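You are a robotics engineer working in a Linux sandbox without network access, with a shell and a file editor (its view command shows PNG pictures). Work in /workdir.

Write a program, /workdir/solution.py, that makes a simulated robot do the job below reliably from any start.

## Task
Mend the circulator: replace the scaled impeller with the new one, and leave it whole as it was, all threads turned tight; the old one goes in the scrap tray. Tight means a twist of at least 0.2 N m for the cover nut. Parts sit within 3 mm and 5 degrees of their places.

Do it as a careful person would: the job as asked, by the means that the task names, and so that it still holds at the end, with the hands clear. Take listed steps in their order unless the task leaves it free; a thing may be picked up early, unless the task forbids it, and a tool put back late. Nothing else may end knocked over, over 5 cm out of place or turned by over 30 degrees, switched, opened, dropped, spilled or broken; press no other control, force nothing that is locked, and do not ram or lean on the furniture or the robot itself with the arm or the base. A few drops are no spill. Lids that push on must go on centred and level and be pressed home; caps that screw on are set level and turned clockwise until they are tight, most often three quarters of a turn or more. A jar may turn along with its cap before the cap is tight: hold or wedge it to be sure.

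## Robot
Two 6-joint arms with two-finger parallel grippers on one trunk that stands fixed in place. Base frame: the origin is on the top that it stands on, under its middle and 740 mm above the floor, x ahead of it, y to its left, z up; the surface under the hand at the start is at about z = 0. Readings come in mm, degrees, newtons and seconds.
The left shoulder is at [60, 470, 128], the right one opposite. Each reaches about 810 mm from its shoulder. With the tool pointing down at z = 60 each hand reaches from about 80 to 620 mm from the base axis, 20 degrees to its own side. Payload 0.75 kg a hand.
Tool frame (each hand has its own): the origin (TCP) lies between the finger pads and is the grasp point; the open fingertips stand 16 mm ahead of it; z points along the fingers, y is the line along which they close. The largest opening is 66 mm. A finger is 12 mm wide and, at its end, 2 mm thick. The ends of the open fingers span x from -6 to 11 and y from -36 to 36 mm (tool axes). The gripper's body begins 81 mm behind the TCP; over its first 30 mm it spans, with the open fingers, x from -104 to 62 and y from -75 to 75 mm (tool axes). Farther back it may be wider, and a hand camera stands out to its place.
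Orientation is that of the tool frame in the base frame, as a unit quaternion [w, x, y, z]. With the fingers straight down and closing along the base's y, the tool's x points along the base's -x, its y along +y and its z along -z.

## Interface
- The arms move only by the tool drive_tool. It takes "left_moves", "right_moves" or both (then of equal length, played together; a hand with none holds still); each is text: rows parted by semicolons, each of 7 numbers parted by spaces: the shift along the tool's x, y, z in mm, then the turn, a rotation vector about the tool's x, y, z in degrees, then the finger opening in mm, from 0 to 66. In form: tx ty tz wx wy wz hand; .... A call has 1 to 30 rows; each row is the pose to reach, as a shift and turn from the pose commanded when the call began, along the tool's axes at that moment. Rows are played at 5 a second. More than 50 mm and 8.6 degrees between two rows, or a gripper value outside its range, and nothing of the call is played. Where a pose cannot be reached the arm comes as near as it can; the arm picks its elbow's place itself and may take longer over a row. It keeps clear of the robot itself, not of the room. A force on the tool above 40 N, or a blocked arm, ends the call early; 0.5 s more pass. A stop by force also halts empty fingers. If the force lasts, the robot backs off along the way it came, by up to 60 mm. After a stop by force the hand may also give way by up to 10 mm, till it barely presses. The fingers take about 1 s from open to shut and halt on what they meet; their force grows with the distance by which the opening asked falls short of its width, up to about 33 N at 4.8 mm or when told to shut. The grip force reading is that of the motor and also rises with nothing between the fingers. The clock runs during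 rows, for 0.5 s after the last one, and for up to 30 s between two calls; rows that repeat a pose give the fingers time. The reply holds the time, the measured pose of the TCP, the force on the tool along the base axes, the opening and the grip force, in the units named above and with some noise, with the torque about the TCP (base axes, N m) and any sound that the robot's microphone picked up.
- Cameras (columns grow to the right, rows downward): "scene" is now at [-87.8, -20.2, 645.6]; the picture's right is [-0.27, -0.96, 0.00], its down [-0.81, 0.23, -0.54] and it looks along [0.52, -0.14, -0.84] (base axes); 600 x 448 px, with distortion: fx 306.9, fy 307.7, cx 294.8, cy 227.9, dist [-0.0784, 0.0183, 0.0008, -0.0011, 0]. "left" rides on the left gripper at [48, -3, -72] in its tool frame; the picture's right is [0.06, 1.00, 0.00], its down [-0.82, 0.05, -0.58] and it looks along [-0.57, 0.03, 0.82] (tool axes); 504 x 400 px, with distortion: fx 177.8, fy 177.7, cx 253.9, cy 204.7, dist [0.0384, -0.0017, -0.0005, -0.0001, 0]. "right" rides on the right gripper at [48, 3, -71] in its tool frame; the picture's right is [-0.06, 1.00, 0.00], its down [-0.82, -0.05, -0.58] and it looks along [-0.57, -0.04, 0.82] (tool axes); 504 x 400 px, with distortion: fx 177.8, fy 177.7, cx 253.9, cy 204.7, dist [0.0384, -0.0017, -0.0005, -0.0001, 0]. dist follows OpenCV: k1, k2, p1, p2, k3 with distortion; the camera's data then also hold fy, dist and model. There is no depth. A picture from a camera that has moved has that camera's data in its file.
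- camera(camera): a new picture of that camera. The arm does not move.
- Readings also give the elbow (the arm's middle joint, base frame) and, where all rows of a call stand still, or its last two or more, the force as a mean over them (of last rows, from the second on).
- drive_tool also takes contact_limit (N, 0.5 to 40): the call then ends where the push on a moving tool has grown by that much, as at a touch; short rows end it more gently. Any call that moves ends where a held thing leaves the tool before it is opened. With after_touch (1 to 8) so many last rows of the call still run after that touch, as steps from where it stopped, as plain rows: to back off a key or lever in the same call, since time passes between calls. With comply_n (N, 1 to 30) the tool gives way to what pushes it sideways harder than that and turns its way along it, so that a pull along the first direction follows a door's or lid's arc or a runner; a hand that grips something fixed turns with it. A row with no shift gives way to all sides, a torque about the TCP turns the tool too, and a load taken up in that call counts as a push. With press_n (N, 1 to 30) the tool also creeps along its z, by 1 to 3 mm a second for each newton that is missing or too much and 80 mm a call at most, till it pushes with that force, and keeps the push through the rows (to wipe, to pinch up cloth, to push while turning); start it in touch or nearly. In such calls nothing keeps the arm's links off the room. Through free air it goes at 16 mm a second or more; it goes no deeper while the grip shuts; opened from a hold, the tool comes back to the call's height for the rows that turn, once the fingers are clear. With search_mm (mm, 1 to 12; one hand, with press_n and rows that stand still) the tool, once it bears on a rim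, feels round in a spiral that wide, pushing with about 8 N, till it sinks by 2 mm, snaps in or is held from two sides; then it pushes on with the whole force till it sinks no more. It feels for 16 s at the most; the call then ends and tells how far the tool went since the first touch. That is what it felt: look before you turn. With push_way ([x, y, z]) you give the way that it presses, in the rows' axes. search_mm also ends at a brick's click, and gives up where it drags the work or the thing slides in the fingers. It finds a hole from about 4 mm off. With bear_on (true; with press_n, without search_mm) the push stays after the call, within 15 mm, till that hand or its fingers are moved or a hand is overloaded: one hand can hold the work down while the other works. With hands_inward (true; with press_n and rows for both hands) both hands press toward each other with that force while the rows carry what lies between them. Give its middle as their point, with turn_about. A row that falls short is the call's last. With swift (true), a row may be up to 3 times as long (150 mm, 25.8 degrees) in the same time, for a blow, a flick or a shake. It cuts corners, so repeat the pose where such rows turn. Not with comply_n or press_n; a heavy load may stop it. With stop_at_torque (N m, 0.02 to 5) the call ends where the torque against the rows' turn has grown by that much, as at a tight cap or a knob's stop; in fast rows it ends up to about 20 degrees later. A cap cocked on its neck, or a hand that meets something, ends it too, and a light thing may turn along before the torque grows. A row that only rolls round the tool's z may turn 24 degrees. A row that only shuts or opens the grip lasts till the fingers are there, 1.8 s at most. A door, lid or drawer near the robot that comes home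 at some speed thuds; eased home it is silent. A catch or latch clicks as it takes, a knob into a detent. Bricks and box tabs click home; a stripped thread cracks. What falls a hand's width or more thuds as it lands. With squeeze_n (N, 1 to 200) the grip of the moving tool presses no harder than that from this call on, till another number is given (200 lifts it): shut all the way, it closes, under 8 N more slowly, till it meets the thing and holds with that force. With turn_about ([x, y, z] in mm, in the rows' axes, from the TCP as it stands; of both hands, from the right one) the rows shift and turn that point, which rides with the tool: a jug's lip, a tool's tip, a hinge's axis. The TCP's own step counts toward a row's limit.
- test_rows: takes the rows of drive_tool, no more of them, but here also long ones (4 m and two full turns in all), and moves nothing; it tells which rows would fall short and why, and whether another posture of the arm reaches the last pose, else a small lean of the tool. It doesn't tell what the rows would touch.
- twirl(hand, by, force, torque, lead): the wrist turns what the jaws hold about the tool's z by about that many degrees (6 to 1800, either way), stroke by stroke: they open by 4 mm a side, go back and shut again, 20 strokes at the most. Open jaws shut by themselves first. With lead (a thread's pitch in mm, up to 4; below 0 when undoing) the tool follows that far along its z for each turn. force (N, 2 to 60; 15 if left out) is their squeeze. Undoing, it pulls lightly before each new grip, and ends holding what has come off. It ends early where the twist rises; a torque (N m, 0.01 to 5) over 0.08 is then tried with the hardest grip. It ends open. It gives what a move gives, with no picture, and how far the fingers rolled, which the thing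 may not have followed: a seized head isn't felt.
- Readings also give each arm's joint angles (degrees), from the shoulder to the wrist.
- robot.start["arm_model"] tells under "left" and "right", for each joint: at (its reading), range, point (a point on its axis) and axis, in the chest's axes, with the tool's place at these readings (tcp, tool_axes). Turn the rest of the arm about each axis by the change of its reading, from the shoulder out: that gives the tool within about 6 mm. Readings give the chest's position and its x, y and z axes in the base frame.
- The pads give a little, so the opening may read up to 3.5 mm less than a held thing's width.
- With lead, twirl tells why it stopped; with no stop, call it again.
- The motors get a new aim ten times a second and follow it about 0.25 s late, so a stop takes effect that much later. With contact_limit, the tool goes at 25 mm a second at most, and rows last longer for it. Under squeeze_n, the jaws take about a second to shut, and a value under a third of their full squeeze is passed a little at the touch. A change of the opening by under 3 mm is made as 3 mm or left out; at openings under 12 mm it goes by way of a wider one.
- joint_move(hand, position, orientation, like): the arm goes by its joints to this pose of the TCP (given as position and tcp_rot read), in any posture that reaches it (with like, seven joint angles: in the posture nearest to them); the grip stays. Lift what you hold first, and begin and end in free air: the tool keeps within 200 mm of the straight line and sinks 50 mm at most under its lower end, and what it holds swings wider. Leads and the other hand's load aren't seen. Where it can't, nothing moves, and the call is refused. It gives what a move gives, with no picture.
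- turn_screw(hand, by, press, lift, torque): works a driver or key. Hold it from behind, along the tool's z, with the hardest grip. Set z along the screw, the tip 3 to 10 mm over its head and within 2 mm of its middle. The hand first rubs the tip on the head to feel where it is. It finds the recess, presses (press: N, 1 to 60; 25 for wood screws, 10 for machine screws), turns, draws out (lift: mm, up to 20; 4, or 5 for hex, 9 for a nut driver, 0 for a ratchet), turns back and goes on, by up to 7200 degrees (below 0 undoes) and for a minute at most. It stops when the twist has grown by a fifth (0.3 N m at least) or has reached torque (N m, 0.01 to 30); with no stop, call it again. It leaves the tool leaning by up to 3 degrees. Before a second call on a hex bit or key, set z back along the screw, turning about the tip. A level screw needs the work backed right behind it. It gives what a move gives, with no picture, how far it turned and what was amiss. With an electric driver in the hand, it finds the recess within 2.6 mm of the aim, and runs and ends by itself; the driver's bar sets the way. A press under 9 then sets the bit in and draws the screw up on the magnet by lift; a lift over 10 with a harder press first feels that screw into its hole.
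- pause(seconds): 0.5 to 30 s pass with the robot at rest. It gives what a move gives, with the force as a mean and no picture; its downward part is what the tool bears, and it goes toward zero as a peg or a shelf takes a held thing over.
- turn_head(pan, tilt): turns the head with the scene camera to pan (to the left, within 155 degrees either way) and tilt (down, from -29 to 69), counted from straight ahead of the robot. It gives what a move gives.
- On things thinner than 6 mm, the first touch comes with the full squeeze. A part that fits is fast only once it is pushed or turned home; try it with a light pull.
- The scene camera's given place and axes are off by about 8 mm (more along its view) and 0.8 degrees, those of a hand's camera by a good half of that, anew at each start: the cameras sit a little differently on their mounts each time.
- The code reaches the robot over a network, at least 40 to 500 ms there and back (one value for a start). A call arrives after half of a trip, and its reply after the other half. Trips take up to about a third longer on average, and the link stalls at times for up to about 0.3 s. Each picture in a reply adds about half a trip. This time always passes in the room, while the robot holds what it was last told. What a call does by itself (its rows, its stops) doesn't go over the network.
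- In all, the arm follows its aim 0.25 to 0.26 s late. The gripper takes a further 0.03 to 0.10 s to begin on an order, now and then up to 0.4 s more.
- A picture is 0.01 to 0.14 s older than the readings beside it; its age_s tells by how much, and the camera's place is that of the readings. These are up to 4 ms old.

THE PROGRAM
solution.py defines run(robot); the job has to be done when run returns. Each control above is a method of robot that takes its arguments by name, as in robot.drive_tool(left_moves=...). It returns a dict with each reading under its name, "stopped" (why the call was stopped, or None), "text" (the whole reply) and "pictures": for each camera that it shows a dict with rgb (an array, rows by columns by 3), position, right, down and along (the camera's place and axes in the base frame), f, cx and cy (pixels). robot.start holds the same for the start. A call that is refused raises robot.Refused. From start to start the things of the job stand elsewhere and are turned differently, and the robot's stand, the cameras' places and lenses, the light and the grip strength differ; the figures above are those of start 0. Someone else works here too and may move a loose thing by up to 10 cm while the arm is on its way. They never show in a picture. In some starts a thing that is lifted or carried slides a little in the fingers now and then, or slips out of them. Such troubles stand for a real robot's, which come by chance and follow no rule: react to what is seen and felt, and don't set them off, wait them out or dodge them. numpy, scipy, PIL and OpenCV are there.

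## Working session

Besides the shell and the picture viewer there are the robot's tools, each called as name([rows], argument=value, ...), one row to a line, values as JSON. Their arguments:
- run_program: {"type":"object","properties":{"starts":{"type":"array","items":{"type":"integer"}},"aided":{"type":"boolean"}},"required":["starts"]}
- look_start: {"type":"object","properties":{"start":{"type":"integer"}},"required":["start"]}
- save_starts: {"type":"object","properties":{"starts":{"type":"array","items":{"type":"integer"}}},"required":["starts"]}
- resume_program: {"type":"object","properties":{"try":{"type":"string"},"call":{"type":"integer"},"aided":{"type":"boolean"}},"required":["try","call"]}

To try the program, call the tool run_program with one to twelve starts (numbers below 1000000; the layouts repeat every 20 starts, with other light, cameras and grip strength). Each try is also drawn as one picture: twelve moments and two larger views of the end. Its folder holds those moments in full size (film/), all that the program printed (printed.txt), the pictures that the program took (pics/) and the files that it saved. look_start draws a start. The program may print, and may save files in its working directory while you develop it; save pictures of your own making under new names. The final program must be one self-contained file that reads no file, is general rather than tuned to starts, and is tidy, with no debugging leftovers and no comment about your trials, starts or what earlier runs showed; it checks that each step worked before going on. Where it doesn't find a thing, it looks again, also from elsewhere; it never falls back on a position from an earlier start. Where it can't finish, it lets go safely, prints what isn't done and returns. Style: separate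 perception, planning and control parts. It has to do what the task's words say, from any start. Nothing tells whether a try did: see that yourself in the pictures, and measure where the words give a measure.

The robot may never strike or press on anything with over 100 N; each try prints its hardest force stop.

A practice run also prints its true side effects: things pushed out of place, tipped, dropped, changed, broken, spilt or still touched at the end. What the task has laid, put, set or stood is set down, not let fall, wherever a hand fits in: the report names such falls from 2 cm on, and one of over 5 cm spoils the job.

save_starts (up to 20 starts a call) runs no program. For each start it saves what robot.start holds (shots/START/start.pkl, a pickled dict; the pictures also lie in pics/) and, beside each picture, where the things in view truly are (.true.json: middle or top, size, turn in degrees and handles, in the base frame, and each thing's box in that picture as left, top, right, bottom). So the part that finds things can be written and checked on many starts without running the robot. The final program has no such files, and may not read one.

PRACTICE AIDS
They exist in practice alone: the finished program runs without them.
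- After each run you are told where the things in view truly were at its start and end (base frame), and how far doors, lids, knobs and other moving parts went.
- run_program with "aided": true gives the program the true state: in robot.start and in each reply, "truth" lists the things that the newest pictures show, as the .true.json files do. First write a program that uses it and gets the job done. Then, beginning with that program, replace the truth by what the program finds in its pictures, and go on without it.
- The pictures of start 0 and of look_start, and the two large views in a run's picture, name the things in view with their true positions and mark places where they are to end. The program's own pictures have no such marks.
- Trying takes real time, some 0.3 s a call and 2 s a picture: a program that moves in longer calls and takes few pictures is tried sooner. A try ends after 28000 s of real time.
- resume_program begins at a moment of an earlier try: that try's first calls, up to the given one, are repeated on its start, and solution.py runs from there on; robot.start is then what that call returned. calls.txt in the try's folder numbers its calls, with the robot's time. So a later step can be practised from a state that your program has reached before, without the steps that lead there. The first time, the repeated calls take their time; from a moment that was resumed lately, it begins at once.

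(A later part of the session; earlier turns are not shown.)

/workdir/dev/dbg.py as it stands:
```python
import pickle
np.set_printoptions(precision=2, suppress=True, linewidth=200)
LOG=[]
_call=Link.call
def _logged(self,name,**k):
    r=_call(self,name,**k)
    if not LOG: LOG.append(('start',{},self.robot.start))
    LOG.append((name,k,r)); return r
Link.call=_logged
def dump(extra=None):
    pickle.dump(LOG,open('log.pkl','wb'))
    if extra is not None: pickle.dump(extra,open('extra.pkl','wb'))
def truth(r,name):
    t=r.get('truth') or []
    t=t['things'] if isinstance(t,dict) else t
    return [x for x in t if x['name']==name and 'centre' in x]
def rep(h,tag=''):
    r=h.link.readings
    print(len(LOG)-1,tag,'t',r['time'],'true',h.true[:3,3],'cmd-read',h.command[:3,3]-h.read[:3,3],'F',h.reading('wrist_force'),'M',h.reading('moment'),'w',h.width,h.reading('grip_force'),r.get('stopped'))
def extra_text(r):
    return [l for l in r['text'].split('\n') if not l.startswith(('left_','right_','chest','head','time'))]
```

```bash
cd /workdir; ls; ls dev runs; cat dev/mk.sh; cat dev/p0_geom.py dev/p1_view.py
```

```text
__pycache__
dev
pics
runs
shots
solution.py
start0
tmp
dev:
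ba0.py
ba1.py
base.py
dbg.py
dims.py
e1.py
e2.py
e3.py
e4.py
joint.py
mk.sh
mont.py
p0_geom.py
p1_view.py
p2_models.py
p3_find.py
p4_ctl.py
t1.py
t2.py
t3.py
t4.py
t5.py
t6.py
t7.py
util.py
zoom.py

runs:
002_start0
003_start0
004_start3
004_start5
004_start6
004_start8
005_start0
005_start10
005_start5
cd /workdir; cat dev/p[0-9]_*.py dev/dbg.py dev/$1.py > solution.py; python3 -m py_compile solution.py
import cv2
import numpy as np
from scipy.spatial.transform import Rotation

# ======================================================================================
# Geometry. Poses are 4x4 matrices, lengths are in mm and angles in degrees.
# ======================================================================================

UP = np.array([0.0, 0.0, 1.0])
FINGERS_DOWN = np.diag([-1.0, 1.0, -1.0])


def rot(vector):
    return Rotation.from_rotvec(np.radians(vector)).as_matrix()


def rot_vector(matrix):
    return np.degrees(Rotation.from_matrix(matrix).as_rotvec())


def pose(position=(0, 0, 0), rotation=None):
    T = np.eye(4)
    T[:3, 3] = position
    if rotation is not None:
        T[:3, :3] = rotation
    return T


def upright(position, yaw=0.0):
    return pose(position, rot([0, 0, yaw]))


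def pointing_down(position, yaw):
    return pose(position, rot([0, 0, yaw]) @ FINGERS_DOWN)


def inverse(T):
    return pose(-T[:3, :3].T @ T[:3, 3], T[:3, :3].T)


def apply(T, points):
    return np.asarray(points, float) @ T[:3, :3].T + T[:3, 3]


def shifted(T, shift):
    return pose(T[:3, 3] + shift, T[:3, :3])


def turned(T, turn, about):
    """T turned by a rotation vector about a point, both in T's parent frame."""
    R = rot(turn)
    return pose(R @ (T[:3, 3] - about) + about, R @ T[:3, :3])


def yaw_of(T):
    """Heading of an upright thing or of a hand that points down (both keep y level)."""
    return np.degrees(np.arctan2(-T[0, 1], T[1, 1]))


def wrap(angle, period=360.0):
    return (angle + period / 2) % period - period / 2


def norm(vector):
    return float(np.linalg.norm(vector))


def angle_between(a, b):
    return np.degrees(np.arctan2(norm(np.cross(a, b)), np.dot(a, b)))


def turn_onto(a, b):
    """The smallest rotation vector that takes direction a to direction b."""
    axis = np.cross(a, b)
    return axis / max(norm(axis), 1e-9) * angle_between(a, b)


# ======================================================================================
# Perception, part 1: pictures, wire models, and fitting a model's edges to a picture.
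# ======================================================================================

class View:
    """A picture with its lens; `pose` is the camera's place as the robot reads it."""

    def __init__(self, picture):
        self.rgb = np.ascontiguousarray(picture["rgb"])
        self.height, self.width = self.rgb.shape[:2]
        axes = np.array([picture["right"], picture["down"], picture["along"]], float).T
        self.pose = pose(picture["position"], Rotation.from_matrix(axes).as_matrix())
        self.focal = np.array([picture["f"], picture.get("fy", picture["f"])], float)
        self.centre = np.array([picture["cx"], picture["cy"]], float)
        self.dist = np.array(picture.get("dist", np.zeros(5)), float)
        self.hidden = np.zeros((self.height, self.width), bool)
        tone = np.sqrt(self.rgb.astype(np.float32) / 255 + 0.02)
        self.tone = cv2.GaussianBlur(tone, (0, 0), 0.7)
        self.grad_x = cv2.Sobel(self.tone, cv2.CV_32F, 1, 0, scale=1 / 8)
        self.grad_y = cv2.Sobel(self.tone, cv2.CV_32F, 0, 1, scale=1 / 8)

    def project(self, points):
        """Pixels of points in the camera's frame."""
        depth = np.maximum(points[..., 2], 1.0)
        x, y = np.clip(points[..., 0] / depth, -2.5, 2.5), np.clip(points[..., 1] / depth, -2.5, 2.5)
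        k1, k2, p1, p2, k3 = self.dist
        r2 = x * x + y * y
        held = np.minimum(r2, 4.0)
        gain = 1 + held * (k1 + held * (k2 + held * k3))
        u = x * gain + 2 * p1 * x * y + p2 * (r2 + 2 * x * x)
        v = y * gain + p1 * (r2 + 2 * y * y) + 2 * p2 * x * y
        return np.stack([u, v], -1) * self.focal + self.centre

    def rays(self, pixels):
        """Directions in the camera's frame through pixels."""
        ideal = (np.asarray(pixels, float).reshape(-1, 2) - self.centre) / self.focal
        flat = cv2.undistortPoints(ideal[:, None], np.eye(3), self.dist)[:, 0]
        return np.c_[flat, np.ones(len(flat))]

    def on_plane(self, pixels, camera, z):
        """Where the rays through pixels meet the level plane at z, for a camera's pose."""
        rays = self.rays(pixels) @ camera[:3, :3].T
        reach = (z - camera[2, 3]) / np.minimum(rays[:, 2], -1e-3)
        return camera[:3, 3] + rays * reach[:, None]

    def shows(self, pixels, border=3):
        u, v = np.round(pixels[..., 0]).astype(int), np.round(pixels[..., 1]).astype(int)
        inside = (u >= border) & (u < self.width - border) & (v >= border) & (v < self.height - border)
        return inside & ~self.hidden[np.clip(v, 0, self.height - 1), np.clip(u, 0, self.width - 1)]

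    def sample(self, image, pixels):
        grid = np.asarray(pixels, np.float32)
        flat = grid.reshape(-1, grid.shape[-2], 2)
        values = cv2.remap(image, flat[..., 0], flat[..., 1], cv2.INTER_LINEAR,
                           borderMode=cv2.BORDER_REPLICATE)
        return values.reshape(grid.shape[:-1] + image.shape[2:])

    def edge_strength(self, pixels, normals):
        """Colour contrast across each normal, less what runs along the edge."""
        gx, gy = self.sample(self.grad_x, pixels), self.sample(self.grad_y, pixels)
        nx, ny = normals[..., 0, None], normals[..., 1, None]
        across = np.linalg.norm(gx * nx + gy * ny, axis=-1)
        along = np.linalg.norm(gy * nx - gx * ny, axis=-1)
        return across, along


class Model:
    """Edges that a thing shows, and the upright solids that hide them."""

    def __init__(self):
        self.points, self.tangents, self.labels = [], [], []
        self.cylinders, self.boxes, self.flanks, self.slabs, self.bowls = [], [], [], [], []

    def circle(self, label, centre, radius, step=1.5):
        a = np.linspace(0, 2 * np.pi, max(10, int(2 * np.pi * round(radius) / step)), endpoint=False)
        ring = np.c_[np.cos(a), np.sin(a), 0 * a]
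        self._add(label, centre + radius * ring, np.cross(UP, ring))

    def line(self, label, start, end, count):
        start, end = np.array(start, float), np.array(end, float)
        share = (np.arange(count)[:, None] + 0.5) / count
        self._add(label, start + share * (end - start), np.tile((end - start) / norm(end - start), (count, 1)))

    def rectangle(self, label, low, high, z, count):
        corners = [(low[0], low[1], z), (high[0], low[1], z), (high[0], high[1], z), (low[0], high[1], z)]
        for i in range(4):
            self.line(label, corners[i - 1], corners[i], count)

    def cylinder(self, xy, radius, z0, z1, flank=None):
        """A solid; with a label for `flank`, its two outline edges are fitted too."""
        self.cylinders.append((xy[0], xy[1], radius, z0, z1))
        if flank:
            self.flanks.append((flank, xy[0], xy[1], radius, z0, z1))

    def box(self, low, high, outline=None):
        """A solid; with a label for `outline`, its outline as seen from above is fitted too."""
        self.boxes.append((np.array(low, float), np.array(high, float)))
        if outline:
            self.slabs.append((outline,) + self.boxes[-1])

    def bowl(self, radius, z):
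        """A hollow round the model's axis: what lies in it shows only through its mouth at z."""
        self.bowls.append((radius, z))

    def _add(self, label, points, tangents):
        self.points.append(points)
        self.tangents.append(tangents)
        self.labels.append(np.full(len(points), label, object))

    def edges(self, eye):
        """All edge points, with tangents and labels, for an eye in the model's frame."""
        points, tangents, labels = list(self.points), list(self.tangents), list(self.labels)
        for label, x, y, radius, z0, z1 in self.flanks:
            away = eye[:2] - (x, y)
            spread = np.arccos(min(1.0, radius / max(norm(away), 1e-6)))
            heights = np.linspace(z0, z1, max(2, round((z1 - z0) / 2.5)) + 2)[1:-1]
            for a in np.arctan2(away[1], away[0]) + np.array([-spread, spread]):
                points.append(np.c_[0 * heights + x + radius * np.cos(a), 0 * heights + y + radius * np.sin(a), heights])
                tangents.append(np.tile(UP, (len(heights), 1)))
                labels.append(np.full(len(heights), label, object))
        for label, low, high in self.slabs:
            for across, along in ((0, 1), (1, 0)):
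                for face, outward in ((low[across], -1), (high[across], 1)):
                    row = np.zeros((40, 3))
                    row[:, across] = face
                    row[:, along] = np.linspace(low[along] + 2, high[along] - 2, 40)
                    row[:, 2] = low[2] if (eye[across] - face) * outward > 0 else high[2]
                    points.append(row)
                    tangents.append(np.tile(np.eye(3)[along], (40, 1)))
                    labels.append(np.full(40, label, object))
        return np.vstack(points), np.vstack(tangents), np.concatenate(labels)

    def blocks(self, eye, points, margin=-0.15):
        """Which points lie behind one of the solids, each grown by the margin."""
        ray = eye - points
        ray = np.where(np.abs(ray) < 1e-9, 1e-9, ray)
        blocked = np.zeros(len(points), bool)
        square = ray[:, 0] ** 2 + ray[:, 1] ** 2
        for x, y, radius, z0, z1 in self.cylinders:
            off = points[:, :2] - (x, y)
            half = (off * ray[:, :2]).sum(1)
            root = half ** 2 - square * ((off ** 2).sum(1) - (radius + margin) ** 2)
            reach = np.sqrt(np.maximum(root, 0))
            a, b = (z0 - margin - points[:, 2]) / ray[:, 2], (z1 + margin - points[:, 2]) / ray[:, 2]
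            enter = np.maximum(np.maximum((-half - reach) / square, np.minimum(a, b)), 0)
            leave = np.minimum(np.minimum((-half + reach) / square, np.maximum(a, b)), 1)
            blocked |= (root > 0) & (enter < leave)
        for low, high in self.boxes:
            a, b = (low - margin - points) / ray, (high + margin - points) / ray
            blocked |= np.maximum(np.minimum(a, b).max(1), 0) < np.minimum(np.maximum(a, b).min(1), 1)
        return blocked


def visible_edges(view, model, T, others=()):
    """The model's edges in sight at the pose T (camera from model); `others` may hide them."""
    eye = inverse(T)[:3, 3]
    points, tangents, labels = model.edges(eye)
    seen = apply(T, points)
    keep = ~model.blocks(eye, points) & view.shows(view.project(seen)) & (seen[:, 2] > 15)
    for other, place in others:
        back = inverse(place)
        keep &= ~other.blocks(back[:3, 3], apply(back, seen), margin=1.5)
    return points[keep], tangents[keep], labels[keep]


def edge_pixels(view, T, points, tangents):
    seen = apply(T, points)
    pixels = view.project(seen)
    along = view.project(seen + 0.1 * tangents @ T[:3, :3].T) - pixels
    along /= np.maximum(np.linalg.norm(along, axis=1, keepdims=True), 1e-9)
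    return pixels, np.c_[-along[:, 1], along[:, 0]]


EDGE_FLOOR = 0.012


def edge_offsets(view, pixels, normals, reach):
    """Offset along each normal to the likeliest edge within reach, and its weight."""
    steps = np.arange(-reach - 1, reach + 1.01, 0.5)
    across, along = view.edge_strength(pixels[:, None] + steps[:, None] * normals[:, None], normals[:, None])
    left, mid, right = across[:, :-2], across[:, 1:-1], across[:, 2:]
    peak = (mid >= left) & (mid > right) & (mid > EDGE_FLOOR) & (along[:, 1:-1] < 0.8 * mid)
    merit = peak * mid / (mid + 3 * EDGE_FLOOR) * np.exp(-0.5 * (steps[1:-1] / (0.6 * reach + 0.3)) ** 2)
    best, row = merit.argmax(1), np.arange(len(pixels))
    a, b, c = left[row, best], mid[row, best], right[row, best]
    offset = steps[1:-1][best] + 0.25 * (a - c) / np.minimum(a - 2 * b + c, -1e-9) * peak[row, best]
    return offset, peak[row, best] * b / (b + 2 * EDGE_FLOOR)


class Fit:
    """A model's pose in the camera's frame, and how well the picture bears it out."""

    def __init__(self, T, hits=np.zeros(0, bool), labels=np.zeros(0, object), spread=np.eye(6) * 1e4):
        self.T, self.hits, self.labels, self.spread = T, hits, labels, spread
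        self.count = int(hits.sum())
        self.score = self.count / (len(hits) + 5)

    def share(self, label):
        chosen = self.labels == label
        return self.hits[chosen].sum() / (chosen.sum() + 2)


def fit_edges(view, model, T, pivot, slack, prior=None, others=(), reaches=(5, 3, 2, 1.5, 1.5), axes=None):
    """Refines T. `slack` holds how far the prior may be off: three shifts and three turns
    about the pivot (a point of the model), along `axes` (by default the model's own)."""
    prior = T if prior is None else prior
    axes = prior[:3, :3] if axes is None else axes
    stiffness = np.diag(1 / np.square(slack))
    for reach in reaches:
        points, tangents, labels = visible_edges(view, model, T, others)
        if len(points) < 8:
            return Fit(T)
        pixels, normals = edge_pixels(view, T, points, tangents)
        offsets, weights = edge_offsets(view, pixels, normals, reach)
        targets = pixels + offsets[:, None] * normals
        for _ in range(3):
            seen, about = apply(T, points), apply(T, pivot)
            pixels = view.project(seen)
            errors = ((targets - pixels) * normals).sum(1)
            slope = np.stack([((view.project(seen + 0.01 * e) - pixels) * normals).sum(1) / 0.01
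                              for e in np.eye(3)], 1)
            jacobian = np.c_[slope @ axes, np.radians(np.cross(seen - about, slope)) @ axes]
            trust = 0.5 * weights / (1 + (errors / (0.3 * reach)) ** 2)
            drift = np.r_[(about - apply(prior, pivot)) @ axes, rot_vector(T[:3, :3] @ prior[:3, :3].T) @ axes]
            normal = jacobian.T @ (trust[:, None] * jacobian) + stiffness
            step = np.linalg.solve(normal, jacobian.T @ (trust * errors) - stiffness @ drift)
            T = shifted(turned(T, axes @ step[3:], about), axes @ step[:3])
    return Fit(T, (weights > 0) & (np.abs(errors) < 0.9), labels, np.linalg.inv(normal))


def best_shifts(view, model, T, pivot, radius, others=(), count=3):
    """Poses that slide T across the picture, up to `radius` pixels, to where edges agree best."""
    points, tangents, _ = visible_edges(view, model, T, others)
    if len(points) < 8:
        return []
    thin = max(1, len(points) // 160)
    pixels, normals = edge_pixels(view, T, points[::thin], tangents[::thin])
    steps = np.arange(-radius, radius + 0.1, 1.5)
    grid = np.stack(np.meshgrid(steps, steps), -1).reshape(-1, 2)
    across, along = view.edge_strength(pixels[:, None] + grid, normals[:, None])
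    merit = (np.maximum(across - along, 0) / (across + 2 * EDGE_FLOOR)).mean(0).astype(np.float32)
    merit = merit.reshape(len(steps), -1)
    peaks = np.flatnonzero(merit >= cv2.dilate(merit, np.ones((5, 5), np.uint8)))
    about = apply(T, pivot)
    middle = view.project(about)
    found = []
    for i in peaks[np.argsort(-merit.flat[peaks])][:count]:
        ray = view.rays(middle + grid[i])[0]
        found.append((merit.flat[i], turned(T, turn_onto(about, ray), np.zeros(3))))
    return found
```

```bash
cd /workdir; cat dev/p2_models.py dev/p3_find.py dev/p4_ctl.py dev/dbg.py dev/e4.py dev/util.py
```

```text
# ======================================================================================
# Perception, part 2: the shapes of the fingers, the circulator and its parts.
# The pump's frame stands on the table under the shaft, x towards the outlet, y along the
# studs. A part's frame lies in the middle of its underside.
# ======================================================================================

STUD_Y, STUD_TOP = 56.0, 129.0
RIM_Z = 106.0
SEAT = {"impeller": 92.0, "cover": RIM_Z, "nut": 114.0}


def finger_corners(width, side):
    """The near and far corners of a fingertip, and a point up the edge from each."""
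    return np.array([(15.57, 17.65, -20), (8.35, 0.42, 17.09), (-1.42, 0.03, 16.03), (-14.58, 3.72, -20)]) \
        * (1, side, 1) + (0, side * width / 2, 0)


def finger_model(width):
    model = Model()
    for side in (1, -1):
        near_root, near, far, far_root = finger_corners(width, side)
        model.line("finger", near, near_root, 30)
        model.line("finger", near, far, 10)
        model.line("finger", far, far_root, 30)
    return model


def add_nut(model, at):
    x, y, z = at
    model.cylinder((x, y), 13.1, z + 6.7, z + 14.6, "nut")
    model.cylinder((x, y), 7.5, z, z + 6.7)
    model.circle("nut", (x, y, z + 16), 13.1)
    model.circle("nut", (x, y, z + 6.7), 13.1)


def add_cover(model, at):
    z = at[2]
    model.cylinder((0, 0), 13.2, z + 8, z + 36, "pipe")
    model.circle("pipe", (0, 0, z + 36), 13.2)
    model.circle("pipe", (0, 0, z + 36), 10.2)
    model.circle("pipe", (0, 0, z + 8), 13.2)
    model.circle("glass", (0, 0, z + 8), 42, 2.5)


def pump_model(cover=True, nuts=(1, -1)):
    model = Model()
    model.box((-55.4, -65.3, 0), (55.4, 65.3, 3.7), "plate")
    for x in (44.4, -44.4):
        for y in (54.4, -54.4):
            model.circle("washer", (x, y, 5.9), 7.35, 2)
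    model.cylinder((0, 0), 41, 5, 80)
    model.box((-45.4, -22.1, 25), (-20, 22.1, 55))
    model.rectangle("terminal", (-45.4, -22.1), (-20, 22.1), 55, 10)
    model.box((20, -32, 84), (75, -8, RIM_Z))
    model.cylinder((0, 0), 41.7, 81.7, RIM_Z, "housing")
    model.circle("housing", (0, 0, 81.7), 41.7, 2.5)
    for radius in (28.9, 33.1, 36.0, 41.7):
        model.circle("housing", (0, 0, RIM_Z), radius, 2.5)
    model.box((-10.9, -67.7, 96), (10.9, 67.7, RIM_Z))
    for side in (1, -1):
        for z in (96, RIM_Z):
            for x in (10.9, -10.9):
                model.line("ear", (x, side * 42, z), (x, side * 67.7, z), 10)
            model.line("ear", (-10.9, side * 67.7, z), (10.9, side * 67.7, z), 8)
        model.circle("stud", (0, side * STUD_Y, STUD_TOP), 2.05)
        if side in nuts:
            add_nut(model, (0, side * STUD_Y, SEAT["nut"]))
    if cover:
        add_cover(model, (0, 0, SEAT["cover"]))
    return model


# ======================================================================================
# Perception, part 3: finding things.
# ======================================================================================

def find_mount(view, width, given):
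    """The tool's pose in the hand camera's frame, from the outline of the open fingers."""
    model = finger_model(width)
    points, tangents, _ = (a[::2] for a in model.edges(np.zeros(3)))
    trials = [shifted(given, (x, y, z)) for x in range(-12, 13, 2) for y in range(-14, 15, 2)
              for z in range(-21, 22, 3)]
    merit = []
    for T in trials:
        pixels, normals = edge_pixels(view, T, points, tangents)
        step = view.sample(view.tone, pixels + 4 * normals) - view.sample(view.tone, pixels - 4 * normals)
        merit.append(np.minimum(np.abs(step.sum(-1)), 0.6)[view.shows(pixels)].sum())
    fits = [fit_edges(view, model, trials[i], (0, 0, 16), (6, 6, 6, 0.5, 0.5, 0.5), given,
                      reaches=(6, 4, 3, 2, 1.5)) for i in np.argsort(merit)[::-1][:6]]
    return max(fits, key=lambda fit: fit.score)


def hide_fingers(view, mount, width):
    mask = np.zeros((view.height, view.width), np.uint8)
    for side in (1, -1):
        corners = finger_corners(width, side)
        corners[3] += (corners[3] - corners[2]) * 0.8
        outline = view.project(apply(mount, corners))
        rim = view.width if side > 0 else 0
        polygon = np.vstack([[rim, view.height + 400], [rim, outline[0, 1] - 3], outline,
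                             [outline[3, 0], view.height + 400]])
        cv2.fillPoly(mask, [np.round(polygon).astype(np.int32)], 1)
    view.hidden = cv2.dilate(mask, np.ones((7, 7), np.uint8)) > 0


PUMP_PIVOT = np.array([0.0, 0.0, 100.0])


def fit_pump(view, model, prior, wide, others=()):
    """The pump's pose in the camera's frame, searched near the prior or widely round it."""
    slack = (15, 15, 15, 4, 4, 4) if wide else (5, 5, 5, 1.5, 1.5, 1.5)
    if wide:
        about = apply(prior, PUMP_PIVOT)
        seeds = [turned(prior @ upright((0, 0, dz), yaw), prior[:3, :3] @ (tx, ty, 0), about)
                 for dz in (-14, 0, 14) for yaw in (-5, 0, 5)
                 for tx, ty in ((0, 0), (4, 0), (-4, 0), (0, 4), (0, -4))]
        shifts = [s for T in seeds for s in best_shifts(view, model, T, PUMP_PIVOT, 36, others, 1)]
        starts = [T for _, T in sorted(shifts, key=lambda s: -s[0])[:8]]
    else:
        starts = [prior] + [T for _, T in best_shifts(view, model, prior, PUMP_PIVOT, 12, others, 2)]
    fits = [fit_edges(view, model, T, PUMP_PIVOT, slack, prior, others) for T in starts]
    best = max(fits, key=lambda fit: fit.score, default=Fit(prior))
    again = fit_edges(view, model, best.T, PUMP_PIVOT, slack, prior, others, (4, 2, 1.5, 1.5))
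    return max(best, again, key=lambda fit: fit.score)


# ======================================================================================
# Control
# ======================================================================================

class Link:
    """The robot's calls, with the newest readings kept."""

    def __init__(self, robot):
        self.robot, self.readings = robot, robot.start

    def call(self, name, **arguments):
        reply = getattr(self.robot, name)(**arguments)
        if "left_position" in reply:
            self.readings = reply
        return reply

    def picture(self, camera):
        return View(self.call("camera", camera=camera)["pictures"][camera])


class Chain:
    """An arm's six turning joints, from the robot's own model."""

    def __init__(self, start, side):
        model = start["arm_model"][side]
        chest = pose(start["chest position"], np.array(start["chest axes"]).T)
        self.live = [i for i, (low, high) in enumerate(model["range"]) if high > low]
        self.zero = np.array(model["at"])[self.live]
        self.points = apply(chest, np.array(model["point"])[self.live])
        axes = np.array(model["axis"])[self.live] @ chest[:3, :3].T
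        self.axes = axes / np.linalg.norm(axes, axis=1, keepdims=True)
        self.tcp = apply(chest, model["tcp"])

    def jacobian(self, angles):
        """The tool's shift and turn for a degree of each joint."""
        M, points, axes = np.eye(4), [], []
        for point, axis, angle in zip(self.points, self.axes, np.array(angles)[self.live] - self.zero):
            points.append(apply(M, point))
            axes.append(M[:3, :3] @ axis)
            M = M @ turned(np.eye(4), axis * angle, point)
        return np.vstack([np.radians(np.cross(axes, apply(M, self.tcp) - points)).T, np.array(axes).T])


def difference(a, b):
    """The shift and turn that take pose b to pose a."""
    return np.r_[a[:3, 3] - b[:3, 3], rot_vector(a[:3, :3] @ b[:3, :3].T)]


DEAD_BAND = np.array([0.25, 0.7, 0.4, 0.2, 0.15, 0.3])


class Hand:
    def __init__(self, link, side):
        self.link, self.side = link, side
        self.command = self.read
        self.opening = 66.0
        self.chain = Chain(link.robot.start, side)
        self.band = np.array([-DEAD_BAND, DEAD_BAND])
        self.shift, self.twist = np.zeros(3), np.eye(3)
        self.mount = inverse(View(link.robot.start["pictures"][side]).pose) @ self.read

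    def reading(self, name):
        return self.link.readings[f"{self.side}_{name}"]

    @property
    def read(self):
        w, x, y, z = self.reading("tcp_rot")
        return pose(self.reading("position"), Rotation.from_quat([x, y, z, w]).as_matrix())

    @property
    def true(self):
        read = self.read
        return pose(read[:3, 3] + self.shift, self.twist @ read[:3, :3])

    @property
    def camera(self):
        return self.true @ inverse(self.mount)

    @property
    def width(self):
        return self.reading("width")

    def as_read(self, true):
        return pose(true[:3, 3] - self.shift, self.twist.T @ true[:3, :3])

    def learn(self, true):
        read = self.read
        self.shift, self.twist = true[:3, 3] - read[:3, 3], true[:3, :3] @ read[:3, :3].T

    def view(self):
        view = self.link.picture(self.side)
        hide_fingers(view, self.mount, self.width)
        return view

    def play(self, poses, opening=None, **options):
        self.opening = self.opening if opening is None else opening
        for first in range(0, len(poses), 30):
            rows = []
            for T in poses[first:first + 30]:
                step = inverse(self.command) @ T
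                rows.append(" ".join(f"{v:.2f}" for v in (*step[:3, 3], *rot_vector(step[:3, :3]), self.opening)))
            reply = self.link.call("drive_tool", **{f"{self.side}_moves": "; ".join(rows)}, **options)
            self.command = T
            if reply["stopped"]:
                self.command = self.read
                break
        return reply

    def line(self, start, end, pace=30.0, turn_pace=8.0):
        shift, turn = end[:3, 3] - start[:3, 3], rot_vector(end[:3, :3] @ start[:3, :3].T)
        count = int(np.ceil(max(norm(shift) / pace, norm(turn) / turn_pace, 1e-6)))
        return [pose(start[:3, 3] + shift * i / count, rot(turn * i / count) @ start[:3, :3])
                for i in range(1, count + 1)]

    def go(self, true, opening=None, pace=30.0, rest=1, **options):
        before = self.angles
        poses = self.line(self.command, self.as_read(true), pace)
        reply = self.play(poses + poses[-1:] * rest, opening, **options)
        moved = self.angles - before
        middle = self.lead - np.clip(moved / 0.5, -1, 1) * DEAD_BAND
        self.band = np.array([middle - DEAD_BAND, middle + DEAD_BAND])
        return reply

    @property
    def angles(self):
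        return np.array(self.reading("joint angles"))[self.chain.live]

    @property
    def lead(self):
        return np.linalg.solve(self.chain.jacobian(self.reading("joint angles")), difference(self.command, self.read))

    def steer(self, true, rest=1, **options):
        """One short step to a pose; each joint that has to move is led across its dead band."""
        J, before = self.chain.jacobian(self.reading("joint angles")), self.read
        wanted = np.linalg.solve(J, difference(true, self.true))
        low, high = self.band
        idle = np.clip(self.lead, 0.8 * low + 0.2 * high, 0.2 * low + 0.8 * high)
        aim = np.where(np.abs(wanted) < 0.06, idle, wanted + np.where(wanted > 0, high, low))
        step = J @ aim
        T = shifted(turned(before, step[3:], before[:3, 3]), step[:3])
        reply = self.play(self.line(self.command, T, 10) + [T] * rest, **options)
        moved, lead = np.linalg.solve(J, difference(self.read, before)), self.lead
        high = np.where((moved > 0.12) & (wanted > 0), lead, np.maximum(high, lead))
        low = np.where((moved < -0.12) & (wanted < 0), lead, np.minimum(low, lead))
        low = np.where(wanted > 0, np.clip(low, high - 3 * DEAD_BAND, high - DEAD_BAND), low)
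        high = np.where(wanted < 0, np.clip(high, low + DEAD_BAND, low + 3 * DEAD_BAND), high)
        self.band = np.array([low, high])
        return reply


import pickle
np.set_printoptions(precision=2, suppress=True, linewidth=200)
LOG=[]
_call=Link.call
def _logged(self,name,**k):
    r=_call(self,name,**k)
    if not LOG: LOG.append(('start',{},self.robot.start))
    LOG.append((name,k,r)); return r
Link.call=_logged
def dump(extra=None):
    pickle.dump(LOG,open('log.pkl','wb'))
    if extra is not None: pickle.dump(extra,open('extra.pkl','wb'))
def truth(r,name):
    t=r.get('truth') or []
    t=t['things'] if isinstance(t,dict) else t
    return [x for x in t if x['name']==name and 'centre' in x]
def rep(h,tag=''):
    r=h.link.readings
    print(len(LOG)-1,tag,'t',r['time'],'true',h.true[:3,3],'cmd-read',h.command[:3,3]-h.read[:3,3],'F',h.reading('wrist_force'),'M',h.reading('moment'),'w',h.width,h.reading('grip_force'),r.get('stopped'))
def extra_text(r):
    return [l for l in r['text'].split('\n') if not l.startswith(('left_','right_','chest','head','time'))]
def run(robot):
    link=Link(robot); H={s:Hand(link,s) for s in ('left','right')}; out=[]
    try:
        c=truth(robot.start,'pump cover')[0]['centre']; W=upright((c[0],c[1],0)); m=pump_model()
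        for s,h in H.items():
            f=find_mount(View(robot.start['pictures'][s]),h.width,h.mount); h.mount=f.T
        home=lambda s:pointing_down((280,330 if s=='left' else -330,330),0)
        for s,h in H.items(): h.go(home(s))
        s='left' if c[1]>=0 else 'right'; h=H[s]; sg=1 if s=='left' else -1
        def look(wide=False,m=m):
            v=h.view(); f=fit_pump(v,m,inverse(h.camera)@W,wide); o=h.true
            if f.score>0.5: h.learn(W@inverse(f.T)@h.mount)
            print('look',round(f.score,2),difference(h.true,o),[(x['centre'],x['yaw'],x['tilt']) for x in truth(LOG[-1][2],'cover nut')])
        def settle(T,n=7,stop=True):
            e=[]
            for i in range(n):
                d=difference(T,h.true); e.append(d[:3].round(1).tolist())
                if stop and norm(d[:2])<0.6 and abs(d[2])<1.2 and norm(d[3:5])<.7: break
                h.steer(T)
            print(e,d[3:],'band',h.band[1]-h.band[0])
        p=np.array([c[0],c[1]+sg*35,205.]); h.go(pointing_down(p,0)); look(True)
        for d in ([0,0,-15],[8,0,0],[-3,2,0],[0,-5,3]):
            p=p+d; T=pointing_down(p,0); h.go(T); settle(T,7,False)
        N=np.array([c[0],c[1]+sg*56,0.])
        h.go(pointing_down(N+(0,0,165),0),40); settle(pointing_down(N+(0,0,160),0)); look()
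        for z in (152,143,135):
            h.steer(pointing_down(N+(0,0,z),0)); settle(pointing_down(N+(0,0,z),0))
        look(); settle(pointing_down(N+(0,0,135),0)); rep(h)
        for k in range(4):
            r=link.call('twirl',hand=s,by=-360,force=30,lead=-1.0); rep(h); print(extra_text(r),[k for k in r if not k.startswith(('left','right'))],h.angles)
            look(m=pump_model(nuts=(-sg,)))
    finally: dump(out)
import sys,pickle,glob,json,time; sys.path.insert(0,'/workdir/dev')
import numpy as np,cv2
np.set_printoptions(precision=2, suppress=True, linewidth=200)
from zoom import zoom; from mont import mont
def load(*parts,g=None):
    g=g if g is not None else sys._getframe(1).f_globals
    for p in parts: exec(compile(open(f'/workdir/dev/{p}.py').read(),p,'exec'),g)
def overlay(view,items,G,s=4,pad=12,box=None,gamma=0.75):
    """items: (model,T,others)"""
    allp=[]
    for m,T,oth in items:
        P,Tn,lab=G['visible_edges'](view,m,T,oth)
        if len(P)==0: continue
        px,n=G['edge_pixels'](view,T,P,Tn); off,w=G['edge_offsets'](view,px,n,1.5)
        allp.append((px,(w>0)&(np.abs(off)<0.9)))
    if box is None:
        A=np.vstack([a for a,b in allp]) if allp else np.array([[0,0],[view.width,view.height]])
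        box=(max(0,int(A[:,0].min()-pad)),max(0,int(A[:,1].min()-pad)),min(view.width,int(A[:,0].max()+pad)),min(view.height,int(A[:,1].max()+pad)))
    if s<0: s=max(1,int(-s/max(box[2]-box[0],box[3]-box[1])))
    im=zoom(view.rgb[:,:,::-1],box,s=s,gamma=gamma,grid=0)
    for px,ok in allp:
        for p,o in zip(px,ok):
            cv2.circle(im,(int((p[0]-box[0]+.5)*s*16-8),int((p[1]-box[1]+.5)*s*16-8)),18,(0,255,0) if o else (0,0,255),-1,cv2.LINE_AA,4)
    return im
def logpics(run):
    L=pickle.load(open(glob.glob(f'/workdir/runs/{run}_*/log.pkl')[0],'rb')); out=[]; last=None
    for i,(n,k,r) in enumerate(L):
        if 'left_position' in r: last=r
        for c,p in (r.get('pictures') or {}).items(): out.append((i,c,p,last,r.get('truth')))
    return out
```

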